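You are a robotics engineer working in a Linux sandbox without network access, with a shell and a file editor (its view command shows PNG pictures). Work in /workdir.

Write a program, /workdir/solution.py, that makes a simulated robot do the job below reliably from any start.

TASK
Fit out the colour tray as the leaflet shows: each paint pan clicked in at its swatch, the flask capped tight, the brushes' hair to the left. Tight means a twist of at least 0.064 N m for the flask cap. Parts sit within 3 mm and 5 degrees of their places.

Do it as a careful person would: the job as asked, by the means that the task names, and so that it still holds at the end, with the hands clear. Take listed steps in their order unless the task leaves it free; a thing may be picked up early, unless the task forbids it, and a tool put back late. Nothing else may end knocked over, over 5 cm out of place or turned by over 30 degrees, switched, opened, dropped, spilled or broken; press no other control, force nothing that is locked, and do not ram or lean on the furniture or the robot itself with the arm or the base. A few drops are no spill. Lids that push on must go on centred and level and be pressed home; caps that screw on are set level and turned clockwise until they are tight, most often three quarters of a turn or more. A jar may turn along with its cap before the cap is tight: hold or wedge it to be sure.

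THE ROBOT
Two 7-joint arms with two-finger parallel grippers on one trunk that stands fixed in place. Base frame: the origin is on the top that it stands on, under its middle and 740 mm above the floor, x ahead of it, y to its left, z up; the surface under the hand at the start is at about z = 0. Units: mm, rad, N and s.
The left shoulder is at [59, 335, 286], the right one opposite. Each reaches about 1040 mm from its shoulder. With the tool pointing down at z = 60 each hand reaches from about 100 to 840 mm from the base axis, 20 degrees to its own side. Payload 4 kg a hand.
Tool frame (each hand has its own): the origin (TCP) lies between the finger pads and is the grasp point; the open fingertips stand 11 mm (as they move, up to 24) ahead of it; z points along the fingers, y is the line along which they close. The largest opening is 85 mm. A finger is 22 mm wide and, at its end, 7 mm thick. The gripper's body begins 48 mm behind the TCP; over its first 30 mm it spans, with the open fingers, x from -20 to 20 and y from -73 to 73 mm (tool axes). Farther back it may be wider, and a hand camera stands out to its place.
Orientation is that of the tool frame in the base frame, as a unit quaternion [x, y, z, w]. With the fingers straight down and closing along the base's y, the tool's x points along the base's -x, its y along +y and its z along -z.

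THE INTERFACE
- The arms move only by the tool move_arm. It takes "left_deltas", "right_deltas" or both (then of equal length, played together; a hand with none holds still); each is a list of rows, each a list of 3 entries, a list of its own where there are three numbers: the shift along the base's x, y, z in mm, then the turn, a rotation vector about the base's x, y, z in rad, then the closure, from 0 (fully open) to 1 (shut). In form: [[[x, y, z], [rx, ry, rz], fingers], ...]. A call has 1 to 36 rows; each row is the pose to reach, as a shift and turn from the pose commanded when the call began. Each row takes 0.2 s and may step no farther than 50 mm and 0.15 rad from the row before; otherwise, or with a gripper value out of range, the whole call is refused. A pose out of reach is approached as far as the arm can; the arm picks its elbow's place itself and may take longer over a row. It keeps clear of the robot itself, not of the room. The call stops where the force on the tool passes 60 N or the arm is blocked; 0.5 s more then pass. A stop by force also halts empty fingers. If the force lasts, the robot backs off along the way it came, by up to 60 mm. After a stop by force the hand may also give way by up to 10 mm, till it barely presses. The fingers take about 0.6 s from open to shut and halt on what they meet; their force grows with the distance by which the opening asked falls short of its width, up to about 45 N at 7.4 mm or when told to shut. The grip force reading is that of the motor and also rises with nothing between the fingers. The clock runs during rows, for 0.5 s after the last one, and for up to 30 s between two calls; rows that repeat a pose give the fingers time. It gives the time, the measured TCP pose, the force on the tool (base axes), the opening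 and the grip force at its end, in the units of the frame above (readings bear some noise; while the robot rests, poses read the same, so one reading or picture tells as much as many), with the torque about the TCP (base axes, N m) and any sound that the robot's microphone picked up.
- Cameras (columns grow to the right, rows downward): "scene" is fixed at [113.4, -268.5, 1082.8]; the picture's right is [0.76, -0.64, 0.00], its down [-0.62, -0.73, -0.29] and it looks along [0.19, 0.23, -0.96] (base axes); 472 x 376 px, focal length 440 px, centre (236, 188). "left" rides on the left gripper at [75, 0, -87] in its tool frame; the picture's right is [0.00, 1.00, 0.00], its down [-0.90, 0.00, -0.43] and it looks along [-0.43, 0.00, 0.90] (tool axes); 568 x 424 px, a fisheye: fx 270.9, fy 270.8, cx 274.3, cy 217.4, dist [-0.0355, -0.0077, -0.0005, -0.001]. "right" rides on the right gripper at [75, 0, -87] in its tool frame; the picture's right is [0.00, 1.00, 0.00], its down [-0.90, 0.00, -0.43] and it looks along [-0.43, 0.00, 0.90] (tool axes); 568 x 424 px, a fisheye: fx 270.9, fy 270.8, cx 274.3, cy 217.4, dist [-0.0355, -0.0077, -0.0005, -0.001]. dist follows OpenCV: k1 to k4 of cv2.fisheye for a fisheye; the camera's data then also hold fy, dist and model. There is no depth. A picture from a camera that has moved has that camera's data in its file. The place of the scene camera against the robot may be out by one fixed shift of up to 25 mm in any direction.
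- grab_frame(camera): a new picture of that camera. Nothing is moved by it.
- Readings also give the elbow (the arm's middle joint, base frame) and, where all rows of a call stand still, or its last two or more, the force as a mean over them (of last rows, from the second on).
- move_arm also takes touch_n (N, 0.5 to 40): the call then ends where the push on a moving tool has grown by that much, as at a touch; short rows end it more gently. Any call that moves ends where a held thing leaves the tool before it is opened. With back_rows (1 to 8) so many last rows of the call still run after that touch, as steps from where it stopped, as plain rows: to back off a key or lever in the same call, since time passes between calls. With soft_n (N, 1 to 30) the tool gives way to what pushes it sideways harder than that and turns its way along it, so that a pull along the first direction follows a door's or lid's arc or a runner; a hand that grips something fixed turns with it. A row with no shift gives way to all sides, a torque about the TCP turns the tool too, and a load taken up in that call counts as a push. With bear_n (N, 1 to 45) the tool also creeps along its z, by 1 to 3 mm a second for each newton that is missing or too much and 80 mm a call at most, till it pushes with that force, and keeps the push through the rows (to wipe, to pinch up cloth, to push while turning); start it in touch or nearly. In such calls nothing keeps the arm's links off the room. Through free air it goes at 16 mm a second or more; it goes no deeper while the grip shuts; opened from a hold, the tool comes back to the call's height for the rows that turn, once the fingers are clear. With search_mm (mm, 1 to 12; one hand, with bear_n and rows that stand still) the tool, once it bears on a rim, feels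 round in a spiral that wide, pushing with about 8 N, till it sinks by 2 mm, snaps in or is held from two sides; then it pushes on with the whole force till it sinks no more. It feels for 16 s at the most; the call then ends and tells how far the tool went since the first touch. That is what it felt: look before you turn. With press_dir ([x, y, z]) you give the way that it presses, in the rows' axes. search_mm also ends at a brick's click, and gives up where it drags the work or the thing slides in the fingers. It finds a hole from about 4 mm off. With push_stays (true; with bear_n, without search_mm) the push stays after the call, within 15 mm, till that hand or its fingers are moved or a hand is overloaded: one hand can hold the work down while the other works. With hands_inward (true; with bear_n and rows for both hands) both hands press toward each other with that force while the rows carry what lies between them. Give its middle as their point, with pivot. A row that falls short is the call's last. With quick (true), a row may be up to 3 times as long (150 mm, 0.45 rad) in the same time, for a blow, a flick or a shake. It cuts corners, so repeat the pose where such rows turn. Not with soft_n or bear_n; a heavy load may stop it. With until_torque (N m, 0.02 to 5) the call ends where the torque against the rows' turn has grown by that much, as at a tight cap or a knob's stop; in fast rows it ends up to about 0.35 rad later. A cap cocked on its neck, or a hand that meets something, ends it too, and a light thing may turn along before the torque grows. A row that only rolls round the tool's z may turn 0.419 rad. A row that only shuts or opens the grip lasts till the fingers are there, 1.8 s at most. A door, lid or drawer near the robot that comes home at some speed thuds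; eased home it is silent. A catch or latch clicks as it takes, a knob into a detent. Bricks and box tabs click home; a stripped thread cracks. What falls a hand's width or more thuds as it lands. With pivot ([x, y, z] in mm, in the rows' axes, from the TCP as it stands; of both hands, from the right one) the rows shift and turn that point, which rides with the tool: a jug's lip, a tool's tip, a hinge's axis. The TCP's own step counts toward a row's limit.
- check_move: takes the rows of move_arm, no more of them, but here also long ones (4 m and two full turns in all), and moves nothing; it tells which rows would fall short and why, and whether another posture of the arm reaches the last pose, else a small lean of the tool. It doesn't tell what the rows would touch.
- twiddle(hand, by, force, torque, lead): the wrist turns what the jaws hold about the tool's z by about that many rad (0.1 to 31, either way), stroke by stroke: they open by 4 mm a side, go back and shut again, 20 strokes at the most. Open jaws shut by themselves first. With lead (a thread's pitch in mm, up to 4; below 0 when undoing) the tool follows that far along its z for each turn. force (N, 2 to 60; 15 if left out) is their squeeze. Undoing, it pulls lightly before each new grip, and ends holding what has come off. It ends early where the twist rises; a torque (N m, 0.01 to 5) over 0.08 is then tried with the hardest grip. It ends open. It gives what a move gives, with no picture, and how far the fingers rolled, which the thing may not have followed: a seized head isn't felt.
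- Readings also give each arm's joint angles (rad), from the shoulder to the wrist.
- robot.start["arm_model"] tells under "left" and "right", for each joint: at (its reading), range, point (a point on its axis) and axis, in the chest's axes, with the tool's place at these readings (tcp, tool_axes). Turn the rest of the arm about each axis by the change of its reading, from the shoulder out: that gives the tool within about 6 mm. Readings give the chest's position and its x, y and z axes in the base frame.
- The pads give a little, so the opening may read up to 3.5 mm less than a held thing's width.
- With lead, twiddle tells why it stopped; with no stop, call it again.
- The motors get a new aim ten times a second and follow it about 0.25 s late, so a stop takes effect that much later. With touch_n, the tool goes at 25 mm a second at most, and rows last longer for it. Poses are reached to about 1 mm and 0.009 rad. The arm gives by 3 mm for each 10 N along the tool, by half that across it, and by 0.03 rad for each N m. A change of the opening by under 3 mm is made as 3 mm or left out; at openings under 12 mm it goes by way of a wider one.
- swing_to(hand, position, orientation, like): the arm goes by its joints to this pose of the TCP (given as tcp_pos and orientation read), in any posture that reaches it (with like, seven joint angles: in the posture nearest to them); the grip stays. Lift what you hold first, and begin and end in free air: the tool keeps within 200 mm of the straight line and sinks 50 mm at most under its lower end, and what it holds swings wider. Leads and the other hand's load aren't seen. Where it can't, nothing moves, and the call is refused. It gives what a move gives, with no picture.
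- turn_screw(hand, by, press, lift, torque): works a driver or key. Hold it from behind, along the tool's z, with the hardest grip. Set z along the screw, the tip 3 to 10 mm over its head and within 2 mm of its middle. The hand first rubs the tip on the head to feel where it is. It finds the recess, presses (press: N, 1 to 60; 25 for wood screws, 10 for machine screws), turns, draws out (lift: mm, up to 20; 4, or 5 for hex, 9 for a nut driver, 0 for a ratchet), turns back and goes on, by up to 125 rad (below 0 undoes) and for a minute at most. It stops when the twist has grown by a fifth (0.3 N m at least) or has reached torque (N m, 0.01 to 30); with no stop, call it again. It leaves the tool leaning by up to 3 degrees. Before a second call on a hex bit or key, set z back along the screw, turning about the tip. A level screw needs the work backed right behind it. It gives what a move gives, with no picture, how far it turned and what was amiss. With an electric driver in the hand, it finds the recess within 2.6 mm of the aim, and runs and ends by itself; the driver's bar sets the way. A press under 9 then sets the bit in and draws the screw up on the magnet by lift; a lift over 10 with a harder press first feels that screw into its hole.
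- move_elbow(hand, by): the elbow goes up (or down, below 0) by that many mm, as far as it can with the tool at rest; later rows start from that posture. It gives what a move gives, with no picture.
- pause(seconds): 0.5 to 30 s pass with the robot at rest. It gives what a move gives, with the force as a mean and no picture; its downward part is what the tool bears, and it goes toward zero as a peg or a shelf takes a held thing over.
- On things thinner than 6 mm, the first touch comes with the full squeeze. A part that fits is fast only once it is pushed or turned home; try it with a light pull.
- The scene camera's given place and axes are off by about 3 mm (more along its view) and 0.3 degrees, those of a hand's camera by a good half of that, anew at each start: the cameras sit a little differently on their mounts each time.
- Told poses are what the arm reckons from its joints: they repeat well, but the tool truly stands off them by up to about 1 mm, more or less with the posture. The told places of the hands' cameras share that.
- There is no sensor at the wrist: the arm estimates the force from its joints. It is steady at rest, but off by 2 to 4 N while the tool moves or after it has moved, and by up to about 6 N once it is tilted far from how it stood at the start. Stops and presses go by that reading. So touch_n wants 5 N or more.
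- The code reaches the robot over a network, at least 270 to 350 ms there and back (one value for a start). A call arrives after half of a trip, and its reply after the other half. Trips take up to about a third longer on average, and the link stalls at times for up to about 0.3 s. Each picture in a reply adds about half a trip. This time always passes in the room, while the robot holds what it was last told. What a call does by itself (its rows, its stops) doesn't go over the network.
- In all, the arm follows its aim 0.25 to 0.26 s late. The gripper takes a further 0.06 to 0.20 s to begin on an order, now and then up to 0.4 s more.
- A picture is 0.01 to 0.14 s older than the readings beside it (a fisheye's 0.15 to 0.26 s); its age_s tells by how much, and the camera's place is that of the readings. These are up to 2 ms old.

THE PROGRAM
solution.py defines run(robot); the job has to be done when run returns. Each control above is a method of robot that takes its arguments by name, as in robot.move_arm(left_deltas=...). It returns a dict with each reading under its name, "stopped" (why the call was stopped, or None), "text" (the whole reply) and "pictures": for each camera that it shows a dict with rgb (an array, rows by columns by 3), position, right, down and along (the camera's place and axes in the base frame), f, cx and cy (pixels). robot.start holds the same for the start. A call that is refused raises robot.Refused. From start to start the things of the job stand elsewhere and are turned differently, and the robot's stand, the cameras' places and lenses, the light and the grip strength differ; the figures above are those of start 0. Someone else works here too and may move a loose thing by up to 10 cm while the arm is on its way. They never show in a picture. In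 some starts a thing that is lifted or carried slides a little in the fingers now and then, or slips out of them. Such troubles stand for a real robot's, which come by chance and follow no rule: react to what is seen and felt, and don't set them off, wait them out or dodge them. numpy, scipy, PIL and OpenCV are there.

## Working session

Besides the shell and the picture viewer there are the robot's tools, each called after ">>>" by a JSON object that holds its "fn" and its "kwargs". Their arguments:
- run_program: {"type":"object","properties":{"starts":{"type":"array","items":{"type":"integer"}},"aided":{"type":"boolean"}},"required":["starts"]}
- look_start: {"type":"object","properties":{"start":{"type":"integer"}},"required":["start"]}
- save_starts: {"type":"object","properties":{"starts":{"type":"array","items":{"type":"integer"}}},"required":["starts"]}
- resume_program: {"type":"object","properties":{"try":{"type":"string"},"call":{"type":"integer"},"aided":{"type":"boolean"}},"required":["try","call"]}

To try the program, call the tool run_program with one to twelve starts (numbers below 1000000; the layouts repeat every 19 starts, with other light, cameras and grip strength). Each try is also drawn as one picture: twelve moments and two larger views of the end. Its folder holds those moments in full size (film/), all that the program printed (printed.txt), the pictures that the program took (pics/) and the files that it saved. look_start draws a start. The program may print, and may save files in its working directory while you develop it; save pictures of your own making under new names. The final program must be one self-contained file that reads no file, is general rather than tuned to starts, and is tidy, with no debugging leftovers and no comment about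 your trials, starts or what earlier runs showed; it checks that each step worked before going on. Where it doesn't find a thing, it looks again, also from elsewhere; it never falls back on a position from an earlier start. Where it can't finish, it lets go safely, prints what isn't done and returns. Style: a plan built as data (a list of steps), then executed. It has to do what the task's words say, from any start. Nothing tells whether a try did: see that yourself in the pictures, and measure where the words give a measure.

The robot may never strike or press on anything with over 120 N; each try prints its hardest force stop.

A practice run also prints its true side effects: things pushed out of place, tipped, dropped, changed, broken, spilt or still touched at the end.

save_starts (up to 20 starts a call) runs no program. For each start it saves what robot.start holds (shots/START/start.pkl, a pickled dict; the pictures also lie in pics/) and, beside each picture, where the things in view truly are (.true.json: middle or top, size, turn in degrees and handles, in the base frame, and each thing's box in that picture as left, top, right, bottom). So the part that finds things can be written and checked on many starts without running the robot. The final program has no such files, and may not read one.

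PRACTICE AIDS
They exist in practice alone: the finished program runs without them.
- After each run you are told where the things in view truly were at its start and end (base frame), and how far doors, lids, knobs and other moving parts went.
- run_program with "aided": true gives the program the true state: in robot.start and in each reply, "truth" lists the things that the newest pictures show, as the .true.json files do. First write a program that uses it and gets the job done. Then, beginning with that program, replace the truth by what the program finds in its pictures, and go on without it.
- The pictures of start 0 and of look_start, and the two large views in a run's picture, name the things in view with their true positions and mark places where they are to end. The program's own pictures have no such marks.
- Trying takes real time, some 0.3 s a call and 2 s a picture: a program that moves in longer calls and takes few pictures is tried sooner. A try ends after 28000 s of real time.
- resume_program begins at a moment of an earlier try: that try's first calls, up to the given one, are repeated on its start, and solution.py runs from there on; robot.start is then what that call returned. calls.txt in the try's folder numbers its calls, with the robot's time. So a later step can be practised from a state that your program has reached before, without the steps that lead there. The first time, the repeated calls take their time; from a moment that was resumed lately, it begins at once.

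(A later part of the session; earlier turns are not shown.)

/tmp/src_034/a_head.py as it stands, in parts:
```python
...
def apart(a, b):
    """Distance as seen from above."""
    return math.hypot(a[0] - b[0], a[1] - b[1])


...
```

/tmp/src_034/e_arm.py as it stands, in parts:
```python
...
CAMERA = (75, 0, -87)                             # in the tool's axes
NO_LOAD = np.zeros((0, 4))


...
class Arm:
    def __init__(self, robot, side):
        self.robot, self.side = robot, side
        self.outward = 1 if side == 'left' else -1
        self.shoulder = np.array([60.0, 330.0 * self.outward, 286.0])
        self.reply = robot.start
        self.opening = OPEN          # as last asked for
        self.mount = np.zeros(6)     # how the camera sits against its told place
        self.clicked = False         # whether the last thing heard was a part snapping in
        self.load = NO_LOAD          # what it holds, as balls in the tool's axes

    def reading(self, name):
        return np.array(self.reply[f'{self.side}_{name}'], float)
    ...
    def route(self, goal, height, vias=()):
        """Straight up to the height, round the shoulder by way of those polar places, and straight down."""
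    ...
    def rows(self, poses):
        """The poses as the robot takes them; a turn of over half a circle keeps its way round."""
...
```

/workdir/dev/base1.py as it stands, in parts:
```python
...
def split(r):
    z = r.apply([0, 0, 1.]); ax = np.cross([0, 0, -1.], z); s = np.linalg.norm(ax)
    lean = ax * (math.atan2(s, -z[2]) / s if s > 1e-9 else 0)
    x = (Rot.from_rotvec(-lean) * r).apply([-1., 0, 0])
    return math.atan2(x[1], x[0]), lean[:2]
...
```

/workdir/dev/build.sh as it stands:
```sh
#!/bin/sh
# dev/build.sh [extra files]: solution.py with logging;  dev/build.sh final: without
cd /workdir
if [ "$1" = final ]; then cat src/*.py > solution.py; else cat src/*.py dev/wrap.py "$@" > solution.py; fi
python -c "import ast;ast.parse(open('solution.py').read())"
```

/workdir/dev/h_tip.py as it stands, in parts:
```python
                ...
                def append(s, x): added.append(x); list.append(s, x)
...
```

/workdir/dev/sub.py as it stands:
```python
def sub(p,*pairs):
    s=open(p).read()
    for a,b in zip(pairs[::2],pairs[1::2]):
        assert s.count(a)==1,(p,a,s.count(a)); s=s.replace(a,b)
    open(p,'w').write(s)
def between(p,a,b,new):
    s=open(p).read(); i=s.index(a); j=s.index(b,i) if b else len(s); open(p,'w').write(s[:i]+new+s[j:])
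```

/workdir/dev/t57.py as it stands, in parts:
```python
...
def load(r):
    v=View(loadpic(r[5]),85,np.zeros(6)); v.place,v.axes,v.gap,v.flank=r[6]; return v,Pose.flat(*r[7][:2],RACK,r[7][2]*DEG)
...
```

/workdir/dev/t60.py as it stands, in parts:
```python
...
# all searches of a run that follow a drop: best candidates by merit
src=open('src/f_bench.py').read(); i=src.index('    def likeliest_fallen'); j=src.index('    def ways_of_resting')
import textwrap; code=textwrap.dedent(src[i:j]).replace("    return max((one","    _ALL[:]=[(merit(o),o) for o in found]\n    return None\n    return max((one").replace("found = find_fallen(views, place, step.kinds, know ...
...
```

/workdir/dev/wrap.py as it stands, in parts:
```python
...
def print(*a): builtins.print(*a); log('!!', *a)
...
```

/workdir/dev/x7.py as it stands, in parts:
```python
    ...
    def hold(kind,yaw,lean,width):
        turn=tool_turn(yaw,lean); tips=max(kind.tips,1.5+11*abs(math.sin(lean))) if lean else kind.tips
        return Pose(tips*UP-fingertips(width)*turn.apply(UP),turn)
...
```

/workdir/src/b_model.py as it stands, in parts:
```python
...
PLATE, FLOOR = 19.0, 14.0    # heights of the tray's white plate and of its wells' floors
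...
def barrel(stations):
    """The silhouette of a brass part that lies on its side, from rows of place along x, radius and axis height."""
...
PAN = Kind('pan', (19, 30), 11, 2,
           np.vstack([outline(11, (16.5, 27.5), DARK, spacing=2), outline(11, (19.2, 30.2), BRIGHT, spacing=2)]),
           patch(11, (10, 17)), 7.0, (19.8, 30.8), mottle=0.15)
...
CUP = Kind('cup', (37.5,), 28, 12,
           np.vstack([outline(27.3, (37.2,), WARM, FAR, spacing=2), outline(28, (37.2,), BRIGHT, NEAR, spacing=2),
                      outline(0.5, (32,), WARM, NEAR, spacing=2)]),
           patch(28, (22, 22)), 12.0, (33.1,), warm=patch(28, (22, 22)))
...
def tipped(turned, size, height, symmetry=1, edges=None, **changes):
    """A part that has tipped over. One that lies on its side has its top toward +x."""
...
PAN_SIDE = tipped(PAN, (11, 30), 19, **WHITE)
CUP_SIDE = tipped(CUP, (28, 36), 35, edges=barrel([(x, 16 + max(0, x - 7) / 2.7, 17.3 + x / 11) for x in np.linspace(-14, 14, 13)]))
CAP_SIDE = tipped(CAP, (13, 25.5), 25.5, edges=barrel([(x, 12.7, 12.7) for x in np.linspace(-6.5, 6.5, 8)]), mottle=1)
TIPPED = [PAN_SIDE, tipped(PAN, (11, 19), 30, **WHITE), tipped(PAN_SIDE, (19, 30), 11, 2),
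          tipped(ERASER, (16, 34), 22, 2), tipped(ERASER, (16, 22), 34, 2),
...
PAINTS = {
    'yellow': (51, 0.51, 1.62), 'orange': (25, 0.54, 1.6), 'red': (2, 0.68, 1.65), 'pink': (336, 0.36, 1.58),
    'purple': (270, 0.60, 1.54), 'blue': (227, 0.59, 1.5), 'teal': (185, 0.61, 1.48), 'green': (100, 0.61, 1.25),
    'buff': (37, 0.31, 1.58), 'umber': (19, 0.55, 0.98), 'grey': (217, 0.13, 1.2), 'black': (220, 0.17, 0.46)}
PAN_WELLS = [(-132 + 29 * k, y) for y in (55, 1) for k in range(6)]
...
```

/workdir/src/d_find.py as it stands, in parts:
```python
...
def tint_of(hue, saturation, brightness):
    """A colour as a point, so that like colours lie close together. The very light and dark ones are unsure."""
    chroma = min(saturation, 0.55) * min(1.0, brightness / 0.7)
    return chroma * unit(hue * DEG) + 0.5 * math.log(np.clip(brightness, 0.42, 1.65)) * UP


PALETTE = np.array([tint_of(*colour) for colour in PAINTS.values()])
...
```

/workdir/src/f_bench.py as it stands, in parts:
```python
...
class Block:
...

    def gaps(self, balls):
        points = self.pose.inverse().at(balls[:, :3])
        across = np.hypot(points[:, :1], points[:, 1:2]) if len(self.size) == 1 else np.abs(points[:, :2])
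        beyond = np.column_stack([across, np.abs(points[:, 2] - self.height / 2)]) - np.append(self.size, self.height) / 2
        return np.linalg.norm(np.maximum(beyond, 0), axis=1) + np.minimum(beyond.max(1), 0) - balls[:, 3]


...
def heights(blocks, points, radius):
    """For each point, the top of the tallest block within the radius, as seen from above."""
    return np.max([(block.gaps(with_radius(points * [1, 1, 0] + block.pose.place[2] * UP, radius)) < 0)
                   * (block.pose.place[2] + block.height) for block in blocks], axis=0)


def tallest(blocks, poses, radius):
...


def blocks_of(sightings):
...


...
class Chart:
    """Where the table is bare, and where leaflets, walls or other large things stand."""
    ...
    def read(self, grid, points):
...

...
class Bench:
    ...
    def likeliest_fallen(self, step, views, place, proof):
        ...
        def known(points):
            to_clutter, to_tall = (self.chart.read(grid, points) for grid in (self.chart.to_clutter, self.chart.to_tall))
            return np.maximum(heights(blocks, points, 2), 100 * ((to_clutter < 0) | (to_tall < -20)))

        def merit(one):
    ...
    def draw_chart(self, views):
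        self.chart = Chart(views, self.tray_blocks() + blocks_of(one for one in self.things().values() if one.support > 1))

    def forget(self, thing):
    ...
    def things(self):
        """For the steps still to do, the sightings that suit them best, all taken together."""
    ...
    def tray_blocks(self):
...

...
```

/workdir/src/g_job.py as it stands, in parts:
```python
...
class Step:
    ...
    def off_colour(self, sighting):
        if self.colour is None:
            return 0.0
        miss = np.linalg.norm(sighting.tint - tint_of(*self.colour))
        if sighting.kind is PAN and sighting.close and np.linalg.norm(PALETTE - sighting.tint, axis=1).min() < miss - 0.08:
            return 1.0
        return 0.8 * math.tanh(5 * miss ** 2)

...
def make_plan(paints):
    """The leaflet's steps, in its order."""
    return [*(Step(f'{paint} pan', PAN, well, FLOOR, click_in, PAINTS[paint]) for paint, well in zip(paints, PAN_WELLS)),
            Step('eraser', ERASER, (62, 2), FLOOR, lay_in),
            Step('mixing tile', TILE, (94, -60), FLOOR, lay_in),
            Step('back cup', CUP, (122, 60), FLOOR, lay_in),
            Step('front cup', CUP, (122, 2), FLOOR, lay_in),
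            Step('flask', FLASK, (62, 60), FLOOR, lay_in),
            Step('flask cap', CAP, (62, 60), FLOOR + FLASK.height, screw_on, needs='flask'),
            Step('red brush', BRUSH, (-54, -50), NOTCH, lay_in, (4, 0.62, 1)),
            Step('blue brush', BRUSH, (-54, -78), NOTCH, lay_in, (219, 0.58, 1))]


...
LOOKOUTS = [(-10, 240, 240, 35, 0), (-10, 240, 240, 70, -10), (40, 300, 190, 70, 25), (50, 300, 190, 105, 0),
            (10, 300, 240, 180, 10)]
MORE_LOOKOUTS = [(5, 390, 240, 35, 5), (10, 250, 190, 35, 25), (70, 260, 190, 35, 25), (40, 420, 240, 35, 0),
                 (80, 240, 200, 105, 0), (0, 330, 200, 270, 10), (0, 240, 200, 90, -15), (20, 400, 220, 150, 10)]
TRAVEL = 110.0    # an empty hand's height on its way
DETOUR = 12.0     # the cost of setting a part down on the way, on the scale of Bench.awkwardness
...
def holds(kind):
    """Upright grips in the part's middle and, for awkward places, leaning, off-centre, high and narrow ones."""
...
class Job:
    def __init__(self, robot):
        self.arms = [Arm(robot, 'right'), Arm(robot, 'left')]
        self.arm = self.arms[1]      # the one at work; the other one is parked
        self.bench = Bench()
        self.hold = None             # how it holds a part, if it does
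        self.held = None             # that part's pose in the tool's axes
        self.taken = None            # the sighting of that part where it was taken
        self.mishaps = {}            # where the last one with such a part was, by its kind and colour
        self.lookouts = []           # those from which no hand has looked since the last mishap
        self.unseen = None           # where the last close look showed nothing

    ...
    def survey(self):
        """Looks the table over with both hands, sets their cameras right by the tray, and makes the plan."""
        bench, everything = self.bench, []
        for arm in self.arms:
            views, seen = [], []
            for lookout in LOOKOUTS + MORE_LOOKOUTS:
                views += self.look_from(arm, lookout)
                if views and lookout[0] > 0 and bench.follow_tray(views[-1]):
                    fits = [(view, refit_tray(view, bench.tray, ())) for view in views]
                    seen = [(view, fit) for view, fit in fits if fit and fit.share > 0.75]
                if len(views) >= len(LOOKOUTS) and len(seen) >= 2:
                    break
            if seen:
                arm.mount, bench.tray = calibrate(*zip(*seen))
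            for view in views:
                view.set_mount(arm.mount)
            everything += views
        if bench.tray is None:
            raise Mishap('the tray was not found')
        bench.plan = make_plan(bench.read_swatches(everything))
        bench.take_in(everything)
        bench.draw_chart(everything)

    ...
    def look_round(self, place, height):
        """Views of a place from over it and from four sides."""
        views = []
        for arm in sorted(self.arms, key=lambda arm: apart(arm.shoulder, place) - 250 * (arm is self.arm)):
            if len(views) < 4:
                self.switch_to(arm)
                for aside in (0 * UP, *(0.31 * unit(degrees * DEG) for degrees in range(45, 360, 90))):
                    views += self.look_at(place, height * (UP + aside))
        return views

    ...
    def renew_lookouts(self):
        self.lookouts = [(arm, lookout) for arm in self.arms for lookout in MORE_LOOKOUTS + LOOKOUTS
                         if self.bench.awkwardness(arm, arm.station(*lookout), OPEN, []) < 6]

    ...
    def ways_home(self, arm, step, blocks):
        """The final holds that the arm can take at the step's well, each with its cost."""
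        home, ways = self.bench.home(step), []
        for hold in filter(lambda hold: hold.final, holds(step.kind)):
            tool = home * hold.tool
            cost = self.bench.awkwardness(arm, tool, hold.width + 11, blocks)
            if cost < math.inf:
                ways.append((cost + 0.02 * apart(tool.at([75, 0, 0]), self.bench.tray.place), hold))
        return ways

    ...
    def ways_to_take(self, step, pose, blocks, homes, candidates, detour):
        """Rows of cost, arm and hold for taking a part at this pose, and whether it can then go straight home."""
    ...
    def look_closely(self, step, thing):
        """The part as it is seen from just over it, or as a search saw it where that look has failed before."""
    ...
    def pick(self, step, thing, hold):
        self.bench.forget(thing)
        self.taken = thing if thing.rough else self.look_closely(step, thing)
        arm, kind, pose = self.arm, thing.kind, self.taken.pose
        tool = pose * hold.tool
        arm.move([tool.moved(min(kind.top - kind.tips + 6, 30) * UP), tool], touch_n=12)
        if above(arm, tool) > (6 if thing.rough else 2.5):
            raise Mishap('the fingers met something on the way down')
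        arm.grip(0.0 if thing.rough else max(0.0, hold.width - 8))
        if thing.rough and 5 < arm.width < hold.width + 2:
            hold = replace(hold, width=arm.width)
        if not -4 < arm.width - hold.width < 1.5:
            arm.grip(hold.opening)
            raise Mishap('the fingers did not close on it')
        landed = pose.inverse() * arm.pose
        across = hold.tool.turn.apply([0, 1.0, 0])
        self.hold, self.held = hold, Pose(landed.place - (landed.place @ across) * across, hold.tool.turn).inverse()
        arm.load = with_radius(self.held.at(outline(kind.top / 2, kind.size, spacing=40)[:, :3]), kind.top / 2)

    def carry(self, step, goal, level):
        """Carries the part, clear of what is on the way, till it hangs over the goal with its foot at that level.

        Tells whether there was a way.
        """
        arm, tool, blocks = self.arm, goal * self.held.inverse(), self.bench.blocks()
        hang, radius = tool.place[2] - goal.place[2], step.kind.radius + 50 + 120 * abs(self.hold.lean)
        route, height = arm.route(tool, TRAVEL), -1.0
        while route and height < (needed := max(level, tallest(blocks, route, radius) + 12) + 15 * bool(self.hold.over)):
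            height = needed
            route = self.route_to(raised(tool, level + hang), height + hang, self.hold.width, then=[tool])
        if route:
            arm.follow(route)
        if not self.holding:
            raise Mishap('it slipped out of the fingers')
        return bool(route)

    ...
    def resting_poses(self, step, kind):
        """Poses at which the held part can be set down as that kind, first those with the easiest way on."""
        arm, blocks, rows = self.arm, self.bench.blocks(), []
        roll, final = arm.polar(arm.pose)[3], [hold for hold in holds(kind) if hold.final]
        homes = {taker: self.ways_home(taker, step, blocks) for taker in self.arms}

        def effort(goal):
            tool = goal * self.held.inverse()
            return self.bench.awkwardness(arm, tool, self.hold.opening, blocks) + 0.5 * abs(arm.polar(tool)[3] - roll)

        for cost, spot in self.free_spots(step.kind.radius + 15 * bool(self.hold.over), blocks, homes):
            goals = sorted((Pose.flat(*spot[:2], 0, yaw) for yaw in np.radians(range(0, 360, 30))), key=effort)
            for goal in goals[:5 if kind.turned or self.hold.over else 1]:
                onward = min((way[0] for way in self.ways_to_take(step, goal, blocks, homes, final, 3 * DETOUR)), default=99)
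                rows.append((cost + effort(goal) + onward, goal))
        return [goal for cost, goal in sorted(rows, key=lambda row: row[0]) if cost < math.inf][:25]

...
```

```bash
cd /workdir && python - <<'EOF'
exec(open('dev/sub.py').read())
sub('src/b_model.py','''CUP_SIDE = tipped(CUP, (28, 36), 35, edges=barrel([(x, 16 + max(0, x - 7) / 2.7, 17.3 + x / 11) for x in np.linspace(-14, 14, 13)]))
''','''CUP_SIDE = tipped(CUP, (28, 36), 35,
                  edges=barrel([(x, 16 + max(0, x - 7) / 2.7, 17.3 + x / 11) for x in np.linspace(-14, 14, 13)]))
''')
sub('src/f_bench.py','''        beyond = np.column_stack([across, np.abs(points[:, 2] - self.height / 2)]) - np.append(self.size, self.height) / 2
''','''        beyond = np.column_stack([across, np.abs(points[:, 2] - self.height / 2)])
        beyond -= np.append(self.size, self.height) / 2
''','''            to_clutter, to_tall = (self.chart.read(grid, points) for grid in (self.chart.to_clutter, self.chart.to_tall))
            return np.maximum(heights(blocks, points, 2), 100 * ((to_clutter < 0) | (to_tall < -20)))
''','''            return np.maximum(heights(blocks, points, 2), 100 * self.chart.occupied(points))
''','''    def gaps(self, balls):
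        """To the tall things''','''    def occupied(self, points):
        return (self.read(self.to_clutter, points) < 0) | (self.read(self.to_tall, points) < -20)

    def gaps(self, balls):
        """To the tall things''','''        self.chart = Chart(views, self.tray_blocks() + blocks_of(one for one in self.things().values() if one.support > 1))
''','''        sure = [one for one in self.things().values() if one.support > 1]
        self.chart = Chart(views, self.tray_blocks() + blocks_of(sure))
''')
sub('src/g_job.py','''        miss = np.linalg.norm(sighting.tint - tint_of(*self.colour))
        if sighting.kind is PAN and sighting.close and np.linalg.norm(PALETTE - sighting.tint, axis=1).min() < miss - 0.08:
''','''        miss = np.linalg.norm(sighting.tint - tint_of(*self.colour))
        least_miss = np.linalg.norm(PALETTE - sighting.tint, axis=1).min()
        if sighting.kind is PAN and sighting.close and least_miss < miss - 0.08:
''','''    return [*(Step(f'{paint} pan', PAN, well, FLOOR, click_in, PAINTS[paint]) for paint, well in zip(paints, PAN_WELLS)),
''','''    return [*(Step(f'{paint} pan', PAN, well, FLOOR, click_in, PAINTS[paint])
              for paint, well in zip(paints, PAN_WELLS)),
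''','''        route, height = arm.route(tool, TRAVEL), -1.0
        while route and height < (needed := max(level, tallest(blocks, route, radius) + 12) + 15 * bool(self.hold.over)):
''','''        route, height, swing = arm.route(tool, TRAVEL), -1.0, 15 * bool(self.hold.over)
        while route and height < (needed := max(level, tallest(blocks, route, radius) + 12) + swing):
''','''                onward = min((way[0] for way in self.ways_to_take(step, goal, blocks, homes, final, 3 * DETOUR)), default=99)
                rows.append((cost + effort(goal) + onward, goal))
''','''                onward = [way[0] for way in self.ways_to_take(step, goal, blocks, homes, final, 3 * DETOUR)]
                rows.append((cost + effort(goal) + min(onward, default=99), goal))
''')
EOF
dev/build.sh && awk 'length>120' src/*.py | wc -l
```

```text
0
```

>>> {"fn": "run_program", "kwargs": {"starts": [3013,3027,3006,3069,22]}}

```text
start 3013: the program ran to its end; ended at 654 s after 319 calls; force stops 0; side effects: none; picture: runs/043_start3013/film.png
truly, at the start (base frame, mm): colour tray middle [259.0, -21.0, 17.0], turned 1.0 degrees; square water flask middle [217.0, -248.0, 26.0], turned 13.0 degrees; brass dipper cup middle [351.0, -174.0, 14.0], turned -58.0 degrees; brass dipper cup middle [392.0, -260.0, 14.0], turned 126.0 degrees; putty eraser middle [196.0, -179.0, 8.0], turned 52.0 degrees; china mixing tile middle [546.0, -371.0, 8.0], turned 48.0 degrees; red pocket brush middle [499.0, -80.0, 16.0], turned -83.0 degrees; blue pocket brush middle [462.0, -84.0, 16.0], turned -83.0 degrees; yellow paint pan middle [374.0, 167.0, 6.0], turned -103.0 degrees; orange paint pan middle [104.0, 140.0, 6.0], turned 15.0 degrees; red paint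 pan middle [466.0, 123.0, 6.0], turned -59.0 degrees; pink paint pan middle [236.0, 191.0, 6.0], turned -137.0 degrees; purple paint pan middle [570.0, 188.0, 6.0], turned -8.0 degrees; blue paint pan middle [229.0, 122.0, 6.0], turned 154.0 degrees; teal paint pan middle [287.0, 206.0, 6.0], turned -117.0 degrees; green paint pan middle [485.0, 206.0, 6.0], turned -102.0 degrees
truly, at the end (base frame, mm): colour tray middle [254.0, -24.0, 17.0], turned 3.0 degrees; square water flask middle [313.0, 39.0, 40.0], turned 1.0 degrees; brass dipper cup middle [376.0, -16.0, 28.0], turned -52.0 degrees; brass dipper cup middle [373.0, 42.0, 28.0], turned 174.0 degrees; putty eraser middle [315.0, -19.0, 22.0], turned 3.0 degrees; china mixing tile middle [351.0, -80.0, 22.0], turned -176.0 degrees; red pocket brush middle [203.0, -76.0, 29.0], turned 3.0 degrees; blue pocket brush middle [207.0, -106.0, 29.0], turned 3.0 degrees; yellow paint pan middle [119.0, 24.0, 20.0], turned -177.0 degrees; orange paint pan middle [148.0, 26.0, 20.0], turned 3.0 degrees; red paint pan middle [177.0, 27.0, 20.0], turned 3.0 degrees; pink paint pan middle [206.0, 28.0, 20.0], turned -177.0 degrees; purple paint pan middle [235.0, 30.0, 20.0], turned 3.0 degrees; blue paint pan middle [264.0, 31.0, 20.0], turned -177.0 degrees; teal paint pan middle [122.0, -30.0, 20.0], turned -177.0 degrees; green paint pan middle [151.0, -28.0, 20.0], turned -177.0 degrees

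start 3027: the program ran to its end; ended at 715 s after 374 calls; force stops 0; side effects: none; picture: runs/043_start3027/film.png
truly, at the start (base frame, mm): colour tray middle [344.0, 29.0, 17.0], turned -88.0 degrees; square water flask middle [257.0, -230.0, 26.0], turned -76.0 degrees; brass dipper cup middle [187.0, 64.0, 14.0], turned 47.0 degrees; brass dipper cup middle [460.0, -241.0, 14.0], turned 146.0 degrees; putty eraser middle [397.0, -206.0, 8.0], turned 78.0 degrees; china mixing tile middle [85.0, -189.0, 8.0], turned 94.0 degrees; red pocket brush middle [519.0, 20.0, 16.0], turned -90.0 degrees; blue pocket brush middle [482.0, 20.0, 16.0], turned -90.0 degrees; yellow paint pan middle [375.0, 274.0, 6.0], turned -94.0 degrees; orange paint pan middle [225.0, 392.0, 6.0], turned -68.0 degrees; red paint pan middle [507.0, 233.0, 6.0], turned -100.0 degrees; pink paint pan middle [294.0, 288.0, 6.0], turned -115.0 degrees; purple paint pan middle [461.0, 401.0, 6.0], turned -162.0 degrees; blue paint pan middle [168.0, 134.0, 6.0], turned 63.0 degrees; teal paint pan middle [302.0, 355.0, 6.0], turned 165.0 degrees; green paint pan middle [447.0, 229.0, 6.0], turned -129.0 degrees
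truly, at the end (base frame, mm): colour tray middle [341.0, 32.0, 17.0], turned -87.0 degrees; square water flask middle [404.0, -27.0, 40.0], turned 1.0 degrees; brass dipper cup middle [350.0, -90.0, 28.0], turned 6.0 degrees; brass dipper cup middle [408.0, -87.0, 28.0], turned -167.0 degrees; putty eraser middle [347.0, -30.0, 22.0], turned 93.0 degrees; china mixing tile middle [287.0, -65.0, 22.0], turned 93.0 degrees; red pocket brush middle [288.0, 83.0, 29.0], turned -87.0 degrees; blue pocket brush middle [259.0, 81.0, 30.0], turned -87.0 degrees; yellow paint pan middle [389.0, 166.0, 20.0], turned -87.0 degrees; orange paint pan middle [390.0, 138.0, 20.0], turned -86.0 degrees; red paint pan middle [392.0, 109.0, 20.0], turned -87.0 degrees; pink paint pan middle [393.0, 80.0, 20.0], turned -87.0 degrees; purple paint pan middle [395.0, 51.0, 20.0], turned 93.0 degrees; blue paint pan middle [396.0, 22.0, 20.0], turned 93.0 degrees; teal paint pan middle [335.0, 164.0, 20.0], turned 93.0 degrees; green paint pan middle [336.0, 135.0, 20.0], turned -87.0 degrees
blue pan: it is not where it was seen

start 3006: the program ran to its end; ended at 630 s after 355 calls; force stops 0; side effects: none; picture: runs/043_start3006/film.png
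truly, at the start (base frame, mm): colour tray middle [346.0, -140.0, 17.0], turned -91.0 degrees; square water flask middle [325.0, -355.0, 26.0], turned -96.0 degrees; brass dipper cup middle [490.0, -262.0, 14.0], turned -28.0 degrees; brass dipper cup middle [372.0, -415.0, 14.0], turned 60.0 degrees; putty eraser middle [126.0, -210.0, 8.0], turned 89.0 degrees; china mixing tile middle [455.0, -402.0, 8.0], turned 76.0 degrees; red pocket brush middle [519.0, -130.0, 16.0], turned -90.0 degrees; blue pocket brush middle [482.0, -130.0, 16.0], turned -90.0 degrees; yellow paint pan middle [259.0, 50.0, 6.0], turned -95.0 degrees; red paint pan middle [514.0, 77.0, 6.0], turned -71.0 degrees; pink paint pan middle [373.0, 137.0, 6.0], turned -111.0 degrees; purple paint pan middle [486.0, 176.0, 6.0], turned -47.0 degrees; blue paint pan middle [190.0, -23.0, 6.0], turned -90.0 degrees; teal paint pan middle [327.0, 185.0, 6.0], turned 110.0 degrees; green paint pan middle [436.0, 109.0, 6.0], turned -99.0 degrees; beige paint pan middle [325.0, 73.0, 6.0], turned 78.0 degrees
truly, at the end (base frame, mm): colour tray middle [344.0, -139.0, 17.0], turned -90.0 degrees; square water flask middle [403.0, -201.0, 40.0], turned -92.0 degrees; brass dipper cup middle [403.0, -261.0, 28.0], turned 39.0 degrees; brass dipper cup middle [346.0, -261.0, 28.0], turned 82.0 degrees; putty eraser middle [345.0, -201.0, 22.0], turned 90.0 degrees; china mixing tile middle [284.0, -232.0, 22.0], turned 89.0 degrees; red pocket brush middle [293.0, -85.0, 29.0], turned -90.0 degrees; blue pocket brush middle [265.0, -85.0, 29.0], turned -90.0 degrees; yellow paint pan middle [399.0, -7.0, 20.0], turned -91.0 degrees; orange paint pan middle [399.0, -36.0, 20.0], turned 90.0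 degrees; red paint pan middle [399.0, -65.0, 20.0], turned -90.0 degrees; pink paint pan middle [399.0, -94.0, 20.0], turned -90.0 degrees; purple paint pan middle [399.0, -123.0, 20.0], turned -90.0 degrees; blue paint pan middle [399.0, -152.0, 20.0], turned -90.0 degrees; teal paint pan middle [345.0, -7.0, 20.0], turned 89.0 degrees; green paint pan middle [345.0, -36.0, 20.0], turned -90.0 degrees
blue pan: it could not be seated
flask: it slipped out of the fingers

start 3069: the program ran to its end; ended at 705 s after 349 calls; force stops 0; side effects: none; picture: runs/043_start3069/film.png
truly, at the start (base frame, mm): colour tray middle [331.0, -150.0, 17.0], turned -92.0 degrees; square water flask middle [93.0, -142.0, 26.0], turned -162.0 degrees; brass dipper cup middle [490.0, -345.0, 14.0], turned 55.0 degrees; brass dipper cup middle [196.0, -432.0, 14.0], turned -60.0 degrees; putty eraser middle [341.0, -448.0, 8.0], turned 22.0 degrees; china mixing tile middle [533.0, -457.0, 8.0], turned -47.0 degrees; red pocket brush middle [510.0, -119.0, 16.0], turned -91.0 degrees; blue pocket brush middle [473.0, -118.0, 16.0], turned -91.0 degrees; yellow paint pan middle [260.0, 41.0, 6.0], turned -103.0 degrees; orange paint pan middle [190.0, 214.0, 6.0], turned 167.0 degrees; red paint pan middle [506.0, -12.0, 6.0], turned -116.0 degrees; pink paint pan middle [335.0, 142.0, 6.0], turned 78.0 degrees; purple paint pan middle [520.0, 92.0, 6.0], turned -88.0 degrees; blue paint pan middle [97.0, 16.0, 6.0], turned 157.0 degrees; teal paint pan middle [240.0, 177.0, 6.0], turned -31.0 degrees; green paint pan middle [449.0, 159.0, 6.0], turned -98.0 degrees
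truly, at the end (base frame, mm): colour tray middle [328.0, -148.0, 17.0], turned -91.0 degrees; square water flask middle [387.0, -212.0, 40.0], turned -93.0 degrees; brass dipper cup middle [328.0, -270.0, 28.0], turned 53.0 degrees; brass dipper cup middle [385.0, -271.0, 28.0], turned 162.0 degrees; putty eraser middle [329.0, -210.0, 22.0], turned 89.0 degrees; china mixing tile middle [266.0, -241.0, 22.0], turned 89.0 degrees; red pocket brush middle [279.0, -93.0, 29.0], turned -91.0 degrees; blue pocket brush middle [250.0, -92.0, 29.0], turned -91.0 degrees; yellow paint pan middle [386.0, -17.0, 20.0], turned -91.0 degrees; orange paint pan middle [386.0, -46.0, 20.0], turned 89.0 degrees; red paint pan middle [385.0, -75.0, 20.0], turned -92.0 degrees; pink paint pan middle [384.0, -104.0, 20.0], turned 88.0 degrees; purple paint pan middle [383.0, -133.0, 20.0], turned -91.0 degrees; blue paint pan middle [383.0, -162.0, 20.0], turned 88.0 degrees; teal paint pan middle [332.0, -16.0, 20.0], turned -91.0 degrees; green paint pan middle [332.0, -45.0, 20.0], turned -91.0 degrees

start 22: the program ran to its end; ended at 1803 s after 888 calls; force stops 0; side effects: none; picture: runs/043_start22/film.png
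truly, at the start (base frame, mm): colour tray middle [345.0, -6.0, 17.0], turned -88.0 degrees; square water flask middle [153.0, -156.0, 26.0], turned -47.0 degrees; brass dipper cup middle [221.0, -234.0, 14.0], turned 10.0 degrees; brass dipper cup middle [286.0, -332.0, 14.0], turned -87.0 degrees; putty eraser middle [373.0, -293.0, 8.0], turned 9.0 degrees; china mixing tile middle [473.0, -245.0, 8.0], turned 165.0 degrees; red pocket brush middle [519.0, 20.0, 16.0], turned -90.0 degrees; blue pocket brush middle [482.0, 20.0, 16.0], turned -90.0 degrees; yellow paint pan middle [295.0, 318.0, 6.0], turned -99.0 degrees; orange paint pan middle [198.0, 339.0, 6.0], turned 58.0 degrees; red paint pan middle [383.0, 250.0, 6.0], turned -89.0 degrees; pink paint pan middle [263.0, 223.0, 6.0], turned -78.0 degrees; purple paint pan middle [495.0, 340.0, 6.0], turned 29.0 degrees; blue paint pan middle [111.0, 128.0, 6.0], turned -113.0 degrees; teal paint pan middle [183.0, 257.0, 6.0], turned 162.0 degrees; green paint pan middle [456.0, 285.0, 6.0], turned -171.0 degrees
truly, at the end (base frame, mm): colour tray middle [345.0, -6.0, 17.0], turned -88.0 degrees; square water flask middle [408.0, -66.0, 40.0], turned 4.0 degrees; brass dipper cup middle [410.0, -126.0, 29.0], turned 13.0 degrees; brass dipper cup middle [352.0, -128.0, 28.0], turned -63.0 degrees; putty eraser middle [350.0, -68.0, 22.0], turned 92.0 degrees; china mixing tile middle [289.0, -103.0, 22.0], turned -88.0 degrees; red pocket brush middle [519.0, 20.0, 16.0], turned -90.0 degrees; blue pocket brush middle [482.0, 20.0, 16.0], turned -90.0 degrees; yellow paint pan middle [295.0, 318.0, 6.0], turned -99.0 degrees; orange paint pan middle [198.0, 339.0, 6.0], turned 58.0 degrees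; red paint pan middle [383.0, 250.0, 6.0], turned -89.0 degrees; pink paint pan middle [263.0, 223.0, 6.0], turned -78.0 degrees; purple paint pan middle [495.0, 340.0, 6.0], turned 29.0 degrees; blue paint pan middle [111.0, 128.0, 6.0], turned -113.0 degrees; teal paint pan middle [183.0, 257.0, 6.0], turned 162.0 degrees; green paint pan middle [456.0, 285.0, 6.0], turned -171.0 degrees
umber pan: no hand can take it
umber pan: no hand can take it
umber pan: no hand can take it
umber pan: no hand can take it
umber pan: no hand can take it
umber pan: no hand can take it
umber pan: no hand can take it
umber pan: no hand can take it
umber pan: no hand can take it
umber pan: no hand can take it
umber pan: no hand can take it
umber pan: no hand can take it
black pan: no hand can take it
black pan: no hand can take it
black pan: no hand can take it
black pan: no hand can take it
black pan: no hand can take it
black pan: no hand can take it
black pan: no hand can take it
time cap
```

```bash
cd /workdir && python dev/endview.py 043_start3 && python dev/sum.py 043_start3 | grep -o "^043_start[0-9]*\|[a-z ]* [0-9]*s [^|]*![^|]*\|T0\.[0-9]*\|inspect [0-9]*s" | tr '\n' ' ' | sed 's/043_start/\n/g' | cut -c1-900; echo; awk '/== blue pan/,/== teal/' runs/043_start3006/log.txt | grep -v "check\|vias\|things" | cut -c1-220 | head -22; grep -v "check\|vias" runs/043_start22/log.txt | awk '1;/== yellow/{exit}' | grep "tray\|things\|mounts" | cut -c1-500; grep "^==" runs/043_start22/log.txt | tr '\n' ' '
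```

```text
3006  blue 50s l S FAIL#104:4.3 !#104 it could not be seated! l 1.0   flask 45s r STOP#250 the held thing left the tool  q [ 24  27 !#250 it slipped out of the fingers! look r 0.9  T0.360 inspect 34s 
3013 T0.300 inspect 42s 
3027  blue 73s r !#113 it is not where it was seen! look F l 1.2  T0.300 inspect 49s 
3069 T0.240 inspect 46s 

== blue pan cpu 25
   take [189.8 -22.    0. ] 89.3 (19, 30) q0.96 5 left w 30 lean 0 direct
#96 168.4 l 12  [189.7 -21.4  52.4] [89.5 -0.2] w 44.0 F [ 0.6 -0.2 -0.4] Mz 0.22   q [ 59  33 -12 118  13  29   7]
#97 pic left 
   sight ('[189.1 -22.7   0. ] 90.1', 'share 0.99', array([-40., -37.,  22.]))
#98 170.7 l 2 {'touch_n': 12} [188.9 -23.4  30. ] [90. -0.] w 44.0 F [0.1 0.7 1.9] Mz 0.18   q [ 62  36 -10 119  15  24   5]
#99 172.4 l 1  [188.9 -23.4  30.2] [90. -0.] w 30.0 F [0.  0.8 1.9] Mz 0.17   q [ 62  36 -10 119  15  24   5]
#101 176.5 l 14  [ 399.2 -152.8   69.2] [89.   0.4] w 30.0 F [-0.5 -1.3 -0.6] Mz 0.11   q [ 47  52 -14  72  13  57  26]
#102 pic left 
   tray True share 0.97 seen 0.47 dz 1.4
   held [-0.7  0.  30.2] -> [-0.7  0.  30.2] part at [ 399.3 -152.3   39. ] -91.0 tray [ 343.7 -139.5    0. ] -90.9
#103 179.2 l 2 {'touch_n': 8} [ 398.  -154.5   48.9] [89.  -0.2] w 30.0 F [-0.4  1.9  1.6] Mz 0.11 stopped in row 2 (left hand): touch  q [ 47  53 -14  72  14  55  26]
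#104 188.5 l 3 {'bear_n': 20, 'search_mm': 3.5} [ 394.8 -150.2   48.5] [89.   0.5] w 30.0 F [-0.9 -0.1 -0.8] Mz 0.25 stopped in row 3 (left hand): it sank and bears again, or is held from two sides ['the left tool went s
   seat False above 4.3
!! blue pan: it could not be seated
#105 189.6 l 1  [ 394.9 -150.1   63.2] [89.   0.3] w 30.0 F [ 0.3  0.1 -1. ] Mz -0.06   q [ 47  51 -14  74  14  55  26]
#107 194.2 l 13  [ 179.2 -140.4   50.5] [60.3  0.1] w 30.0 F [ 1.3  0.5 -1.4] Mz 0.05   q [ 62  44 -20  97  21  42  25]
#108 196.2 l 1 {'touch_n': 6} [ 180.  -140.4   31.5] [60.3  0.1] w 30.0 F [-1.2  0.4  0. ] Mz 0.23 stopped in row 1 (left hand): touch  q [ 63  46 -19  97  22  40  25]
#109 197.6 l 2  [ 179.8 -140.9   66.5] [60.3  0.1] w 40.8 F [-0.9  0.  -1.1] Mz 0.04   q [ 61  42 -21  96  21  44  26]
   take [ 180. -140.    0.] -120.0 (19, 30) q1.05 2 left w 30 lean 0 direct
#111 200.7 l 7  [ 179.3 -139.3   52.2] [59.7 -0.2] w 44.0 F [-0.5  0.8 -1.3] Mz 0.17   q [ 62  44 -21  96  21  43  26]
#112 pic left 
   tray True share 0.98 seen 0.77 dz 0.2
   tray True share 0.99 seen 0.93 dz -0.1
   tray True share 0.76 seen 0.97 dz 0.9
   tray True share 0.64 seen 0.69 dz -1.3
   tray False None
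   tray False None
   tray False None
   tray False None
   tray False None
   tray True share 0.62 seen 1.00 dz -1.0
   tray False None
   tray False share 0.55 seen 0.98 dz -1.5
   things red pan 382,253 q74/9; green p 454,287 q74/7; umber p 483,222 q75/6; black p 329,261 q75/10; eraser 372,-293 q107/5; mixing  472,-244 q102/4; back cu 284,-331 q103/4; front c 221,-228 q79/4; flask 152,-155 q77/3; flask c 152,-244 q99/4; red bru 518,22 q84/5; blue br 482,22 q89/4 MISSING ['yellow pan', 'orange pan', 'pink pan', 'purple pan', 'blue pan', 'teal pan', 'buff pan', 'grey pan']
   mounts [array([-1.8,  0.8,  0.9, -3.2,  3. , -0.3]), array([0., 0., 0., 0., 0., 0.])] [347.4  -7.6   0. ] -87.7
== yellow pan cpu 39 == orange pan cpu 74 == red pan cpu 74 == pink pan cpu 74 == purple pan cpu 74 == blue pan cpu 74 == teal pan cpu 74 == green pan cpu 74 == buff pan cpu 74 == umber pan cpu 74 == grey pan cpu 280 == black pan cpu 323 == eraser cpu 530 == mixing tile cpu 531 == back cup cpu 531 == front cup cpu 578 == flask cpu 579 == flask cap cpu 592 
```

View /workdir/v/a.png

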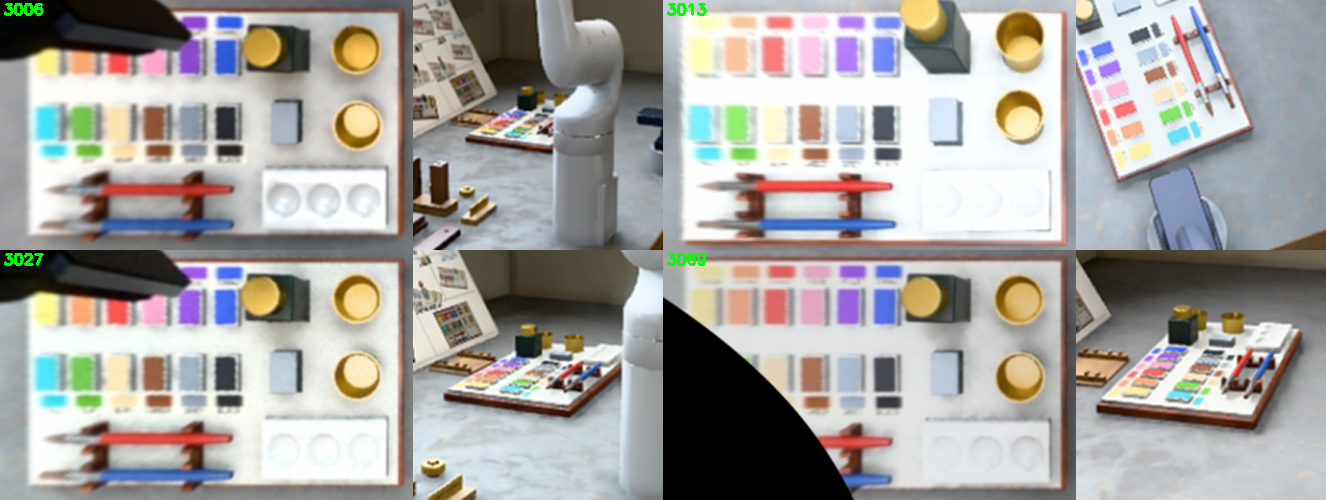

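```bash
cd /workdir && cp -r src src_before_dazzle && python - <<'EOF'
exec(open('dev/sub.py').read())
sub('src/e_arm.py','''        self.load = NO_LOAD          # what it holds, as balls in the tool's axes
''','''        self.load = NO_LOAD          # what it holds, as balls in the tool's axes
        self.dazzled = np.median(robot.start['pictures'][side]['rgb'][10:240, 110:450]) > GLARE
''','''NO_LOAD = np.zeros((0, 4))
''','''GLARE = 222                                       # a camera that shows the table this bright bleaches the paints
NO_LOAD = np.zeros((0, 4))
''')
sub('src/g_job.py','''TRAVEL = 110.0''','''FAR_LOOKOUTS = [(45, 560, 200, 25, 15), (60, 540, 200, 25, 15), (80, 500, 200, 25, 15), (58, 690, 190, 25, 20),
                (72, 680, 190, 25, 20), (78, 600, 200, 90, 0)]
TRAVEL = 110.0''','''        self.arms = [Arm(robot, 'right'), Arm(robot, 'left')]
        self.arm = self.arms[1]      # the one at work; the other one is parked
''','''        self.arms = sorted([Arm(robot, 'right'), Arm(robot, 'left')], key=lambda arm: arm.dazzled)
        self.arm = self.arms[1]      # the one at work; the other one is parked
        self.seeing = self.arms[:1] if self.arm.dazzled else self.arms    # a dazzled hand only hands parts on
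        self.first_lookouts = LOOKOUTS + FAR_LOOKOUTS if self.arm.dazzled else LOOKOUTS
''','''        """Looks the table over with both hands, sets their cameras right by the tray, and makes the plan."""
        bench, everything = self.bench, []
        for arm in self.arms:
            views, seen = [], []
            for lookout in LOOKOUTS + MORE_LOOKOUTS:
''','''        """Looks the table over, sets the hands' cameras right by the tray, and makes the plan."""
        bench, everything = self.bench, []
        for arm in self.seeing:
            views, seen = [], []
            for lookout in self.first_lookouts + MORE_LOOKOUTS:
''','if len(views) >= len(LOOKOUTS) and','if len(views) >= len(self.first_lookouts) and',
'for arm in sorted(self.arms, key=lambda arm: apart(arm.shoulder, place)','for arm in sorted(self.seeing, key=lambda arm: apart(arm.shoulder, place)',
'for arm in self.arms for lookout in MORE_LOOKOUTS + LOOKOUTS','for arm in self.seeing for lookout in MORE_LOOKOUTS + self.first_lookouts',
'''        for hold in filter(lambda hold: hold.final, holds(step.kind)):
''','''        for hold in filter(lambda hold: hold.final and arm in self.seeing, holds(step.kind)):
''','''        self.taken = thing if thing.rough else self.look_closely(step, thing)
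''','''        self.taken = self.look_closely(step, thing) if self.arm in self.seeing and not thing.rough else thing
''')
EOF
cat > dev/h_survey.py <<'EOF'

def _run(robot):
    job = Job(robot); job.survey()
    _pickle.dump({k: getattr(job.bench.chart, k) for k in ('to_doubt', 'to_clutter', 'to_tall')}, open('chart.pkl', 'wb'))
EOF
dev/build.sh dev/h_survey.py; python - <<'EOF'
import glob,cv2,numpy as np,re
o=[]
for p in glob.glob('/workdir/shots/*/pics/000_left.png')+glob.glob('/workdir/shots/*/pics/000_right.png')+glob.glob('/workdir/runs/0[234]*/pics/000_left.png')+glob.glob('/workdir/runs/0[234]*/pics/000_right.png'):
    o.append((np.median(cv2.imread(p)[10:240,110:450]),re.findall(r'(\d+)/pics',p)[0],p[-9:-4]))
print(sorted(set(o))[-12:])
EOF
```

```text
[(np.float64(181.0), '18', '_left'), (np.float64(183.0), '2051', '_left'), (np.float64(184.0), '1029', '_left'), (np.float64(184.0), '3095', '_left'), (np.float64(185.0), '1030', '_left'), (np.float64(185.0), '3070', '_left'), (np.float64(188.0), '1001', '_left'), (np.float64(190.0), '3027', '_left'), (np.float64(196.0), '1033', '_left'), (np.float64(200.0), '11', '_left'), (np.float64(209.0), '3013', '_left'), (np.float64(242.0), '22', '_left')]
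```

>>> {"fn": "run_program", "kwargs": {"starts": [22]}}

```text
start 22: the program ran to its end; ended at 61 s after 51 calls; force stops 0; side effects: none; picture: runs/044_start22/film.png
truly, at the start (base frame, mm): colour tray middle [345.0, -6.0, 17.0], turned -88.0 degrees; square water flask middle [153.0, -156.0, 26.0], turned -47.0 degrees; brass dipper cup middle [221.0, -234.0, 14.0], turned 10.0 degrees; brass dipper cup middle [286.0, -332.0, 14.0], turned -87.0 degrees; putty eraser middle [373.0, -293.0, 8.0], turned 9.0 degrees; china mixing tile middle [473.0, -245.0, 8.0], turned 165.0 degrees; red pocket brush middle [519.0, 20.0, 16.0], turned -90.0 degrees; blue pocket brush middle [482.0, 20.0, 16.0], turned -90.0 degrees; yellow paint pan middle [295.0, 318.0, 6.0], turned -99.0 degrees; orange paint pan middle [198.0, 339.0, 6.0], turned 58.0 degrees; red paint pan middle [383.0, 250.0, 6.0], turned -89.0 degrees; pink paint pan middle [263.0, 223.0, 6.0], turned -78.0 degrees; purple paint pan middle [495.0, 340.0, 6.0], turned 29.0 degrees; blue paint pan middle [111.0, 128.0, 6.0], turned -113.0 degrees; teal paint pan middle [183.0, 257.0, 6.0], turned 162.0 degrees; green paint pan middle [456.0, 285.0, 6.0], turned -171.0 degrees
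truly, at the end (base frame, mm): colour tray middle [345.0, -6.0, 17.0], turned -88.0 degrees; square water flask middle [153.0, -156.0, 26.0], turned -47.0 degrees; brass dipper cup middle [221.0, -234.0, 14.0], turned 10.0 degrees; brass dipper cup middle [286.0, -332.0, 14.0], turned -87.0 degrees; putty eraser middle [373.0, -293.0, 8.0], turned 9.0 degrees; china mixing tile middle [473.0, -245.0, 8.0], turned 165.0 degrees; red pocket brush middle [519.0, 20.0, 16.0], turned -90.0 degrees; blue pocket brush middle [482.0, 20.0, 16.0], turned -90.0 degrees; yellow paint pan middle [295.0, 318.0, 6.0], turned -99.0 degrees; orange paint pan middle [198.0, 339.0, 6.0], turned 58.0 degrees; red paint pan middle [383.0, 250.0, 6.0], turned -89.0 degrees; pink paint pan middle [263.0, 223.0, 6.0], turned -78.0 degrees; purple paint pan middle [495.0, 340.0, 6.0], turned 29.0 degrees; blue paint pan middle [111.0, 128.0, 6.0], turned -113.0 degrees; teal paint pan middle [183.0, 257.0, 6.0], turned 162.0 degrees; green paint pan middle [456.0, 285.0, 6.0], turned -171.0 degrees
```

```bash
cd /workdir && grep -v "vias" runs/044_start22/log.txt | tail -32 | cut -c1-700; python - <<'EOF'
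import pickle,cv2,numpy as np,glob,os
c=pickle.load(open('/workdir/runs/044_start22/chart.pkl','rb'))
im=np.zeros(c['to_doubt'].shape+(3,),np.uint8); im[:]=(0,160,160); im[c['to_doubt']>0]=(200,200,200); im[c['to_clutter']<0]=(255,100,0); im[c['to_tall']<0]=(0,0,180)
im=cv2.resize(im[::-1,::-1],(568,424),interpolation=0)
ps=[p for p in sorted(glob.glob('/workdir/runs/044_start22/pics/*.png'),key=lambda p:int(os.path.basename(p).split('_')[0])) if not os.path.basename(p).startswith('000')]
ims=[cv2.imread(p) for p in ps[-5:]]+[im]
cv2.imwrite('/workdir/v/a.png',np.vstack([np.hstack(ims[:3]),np.hstack(ims[3:])]))
EOF
```

```text
   tray True share 0.94 seen 0.96 dz 0.9
#28 39.8 r 6  [146.8 162.6 200.6] [54.9 14.9] w 85.1 F [-1.2 -1.3  0.6] Mz 0.07   q [ 63  44 -26  67  10  85 147]
#29 pic right 
   tray True share 0.88 seen 0.79 dz 0.9
#30 check right hand would fall short: row 10, 11, 12 (row 10: the arm would meet the other arm; short by 36.0 mm and 0.017 rad; no clear posture reaches the last pose from here; it does with the tool turned by
#31 check right hand would fall short: row 10, 11, 12, 13 (row 10: the arm would meet the other arm; short by 4.0 mm and 0.0 rad; no clear posture reaches the last pose from here; it does with the tool turned b
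#32 check right hand would fall short: row 10, 11, 12, 13 (row 10: the arm would meet the other arm; short by 17.0 mm and 0.0 rad; no clear posture reaches the last pose from here; it does with the tool turned 
#33 check right hand would fall short: row 10, 11, 12, 13 (row 10: the arm would meet the other arm; short by 18.0 mm and 0.0 rad; no clear posture reaches the last pose from here; it does with the tool turned 
   tray True share 0.88 seen 0.79 dz 1.1
#34 check right hand would fall short: row 5, 6, 7 (row 5: joint 6 at its end (1 is at the shoulder); short by 18.0 mm and 0.017 rad; no clear posture reaches the last pose from here; it does with the tool turn
#35 check right hand would fall short: row 6, 7, 8 (row 6: joint 6 at its end (1 is at the shoulder); short by 31.0 mm and 0.0 rad; no clear posture reaches the last pose from here; it does with the tool turned
#36 check right hand would fall short: row 5, 6, 7 (row 5: joint 6 at its end (1 is at the shoulder); short by 32.0 mm and 0.017 rad; no clear posture reaches the last pose from here; it does with the tool turn
#37 check right hand would fall short: row 7, 8, 9 (row 7: joint 6 at its end (1 is at the shoulder); short by 21.0 mm and 0.017 rad; no clear posture reaches the last pose from here; it does with the tool turn
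   tray True share 0.88 seen 0.79 dz 1.0
#38 check right hand would fall short: row 8, 9, 10 (row 8: the arm would meet the other arm; short by 4.0 mm and 0.052 rad; no clear posture reaches the last pose from here; it does with the tool turned by [0.
#39 check right hand would fall short: row 11, 12 (row 11: the arm would meet the other arm; short by 14.0 mm and 0.122 rad; no clear posture reaches the last pose from here; it does with the tool turned by [0.
#40 check right hand would fall short: row 11, 12 (row 11: the arm would meet the other arm; short by 14.0 mm and 0.122 rad; no clear posture reaches the last pose from here; it does with the tool turned by [0.
#41 check right hand would fall short: row 18, 19 (row 18: the arm would meet the other arm; short by 14.0 mm and 0.035 rad; no clear posture reaches the last pose from here; it does with the tool turned by [0.
#42 check right hand would fall short: row 11, 12 (row 11: the arm would meet the other arm; short by 16.0 mm and 0.122 rad; no clear posture reaches the last pose from here; it does with the tool turned by [0.
   tray True share 0.88 seen 0.79 dz 1.1
#44 53.4 r 15  [ 448.4 -296.4  240.4] [-29.8   4.8] w 85.1 F [-0.8 -0.2 -0.9] Mz -0.04   q [  0  17  -3  98  -2  67 147]
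#45 pic right 
   tray True share 0.98 seen 0.55 dz 0.2
#47 56.5 r 5  [ 306.1 -286.   189.4] [-25.1  25.3] w 85.1 F [ 0.3 -1.1 -1. ] Mz -0.08   q [ -4  19  -3 114  -9  70 160]
#48 pic right 
   tray True share 0.96 seen 0.94 dz 0.6
#50 60.3 r 9  [148.6 -85.8 189.9] [35.2 25.1] w 85.1 F [ 0.5 -1.7  0.2] Mz -0.07   q [ 36  22 -28 111  -1  70 150]
#51 pic right 
   tray False None
   things yellow  294,316 q78/2; orange  200,336 q79/3; red pan 381,247 q81/3; pink pa 261,223 q82/5; blue pa 111,127 q91/4; teal pa 182,255 q91/5; buff pa 198,148 q93/5; umber p 484,217 q62/1?; grey pa 322,192 q84/5; black p 329,260 q60/2?; eraser 372,-293 q108/7; mixing  473,-244 q90/5; back cu 285,-331 q109/6; front c 221,-233 q101/4; flask 152,-156 q94/5; flask c 152,-243 q118/6; red bru 523,19 q65/2?; blue br 481,19 q90/5 MISSING ['purple pan', 'green pan']
   mounts [array([-1. ,  0.8,  0.4, -2.5,  1.5, -0.7]), array([0., 0., 0., 0., 0., 0.])] [345.   -6.1   0. ] -87.7
cpu 15
```

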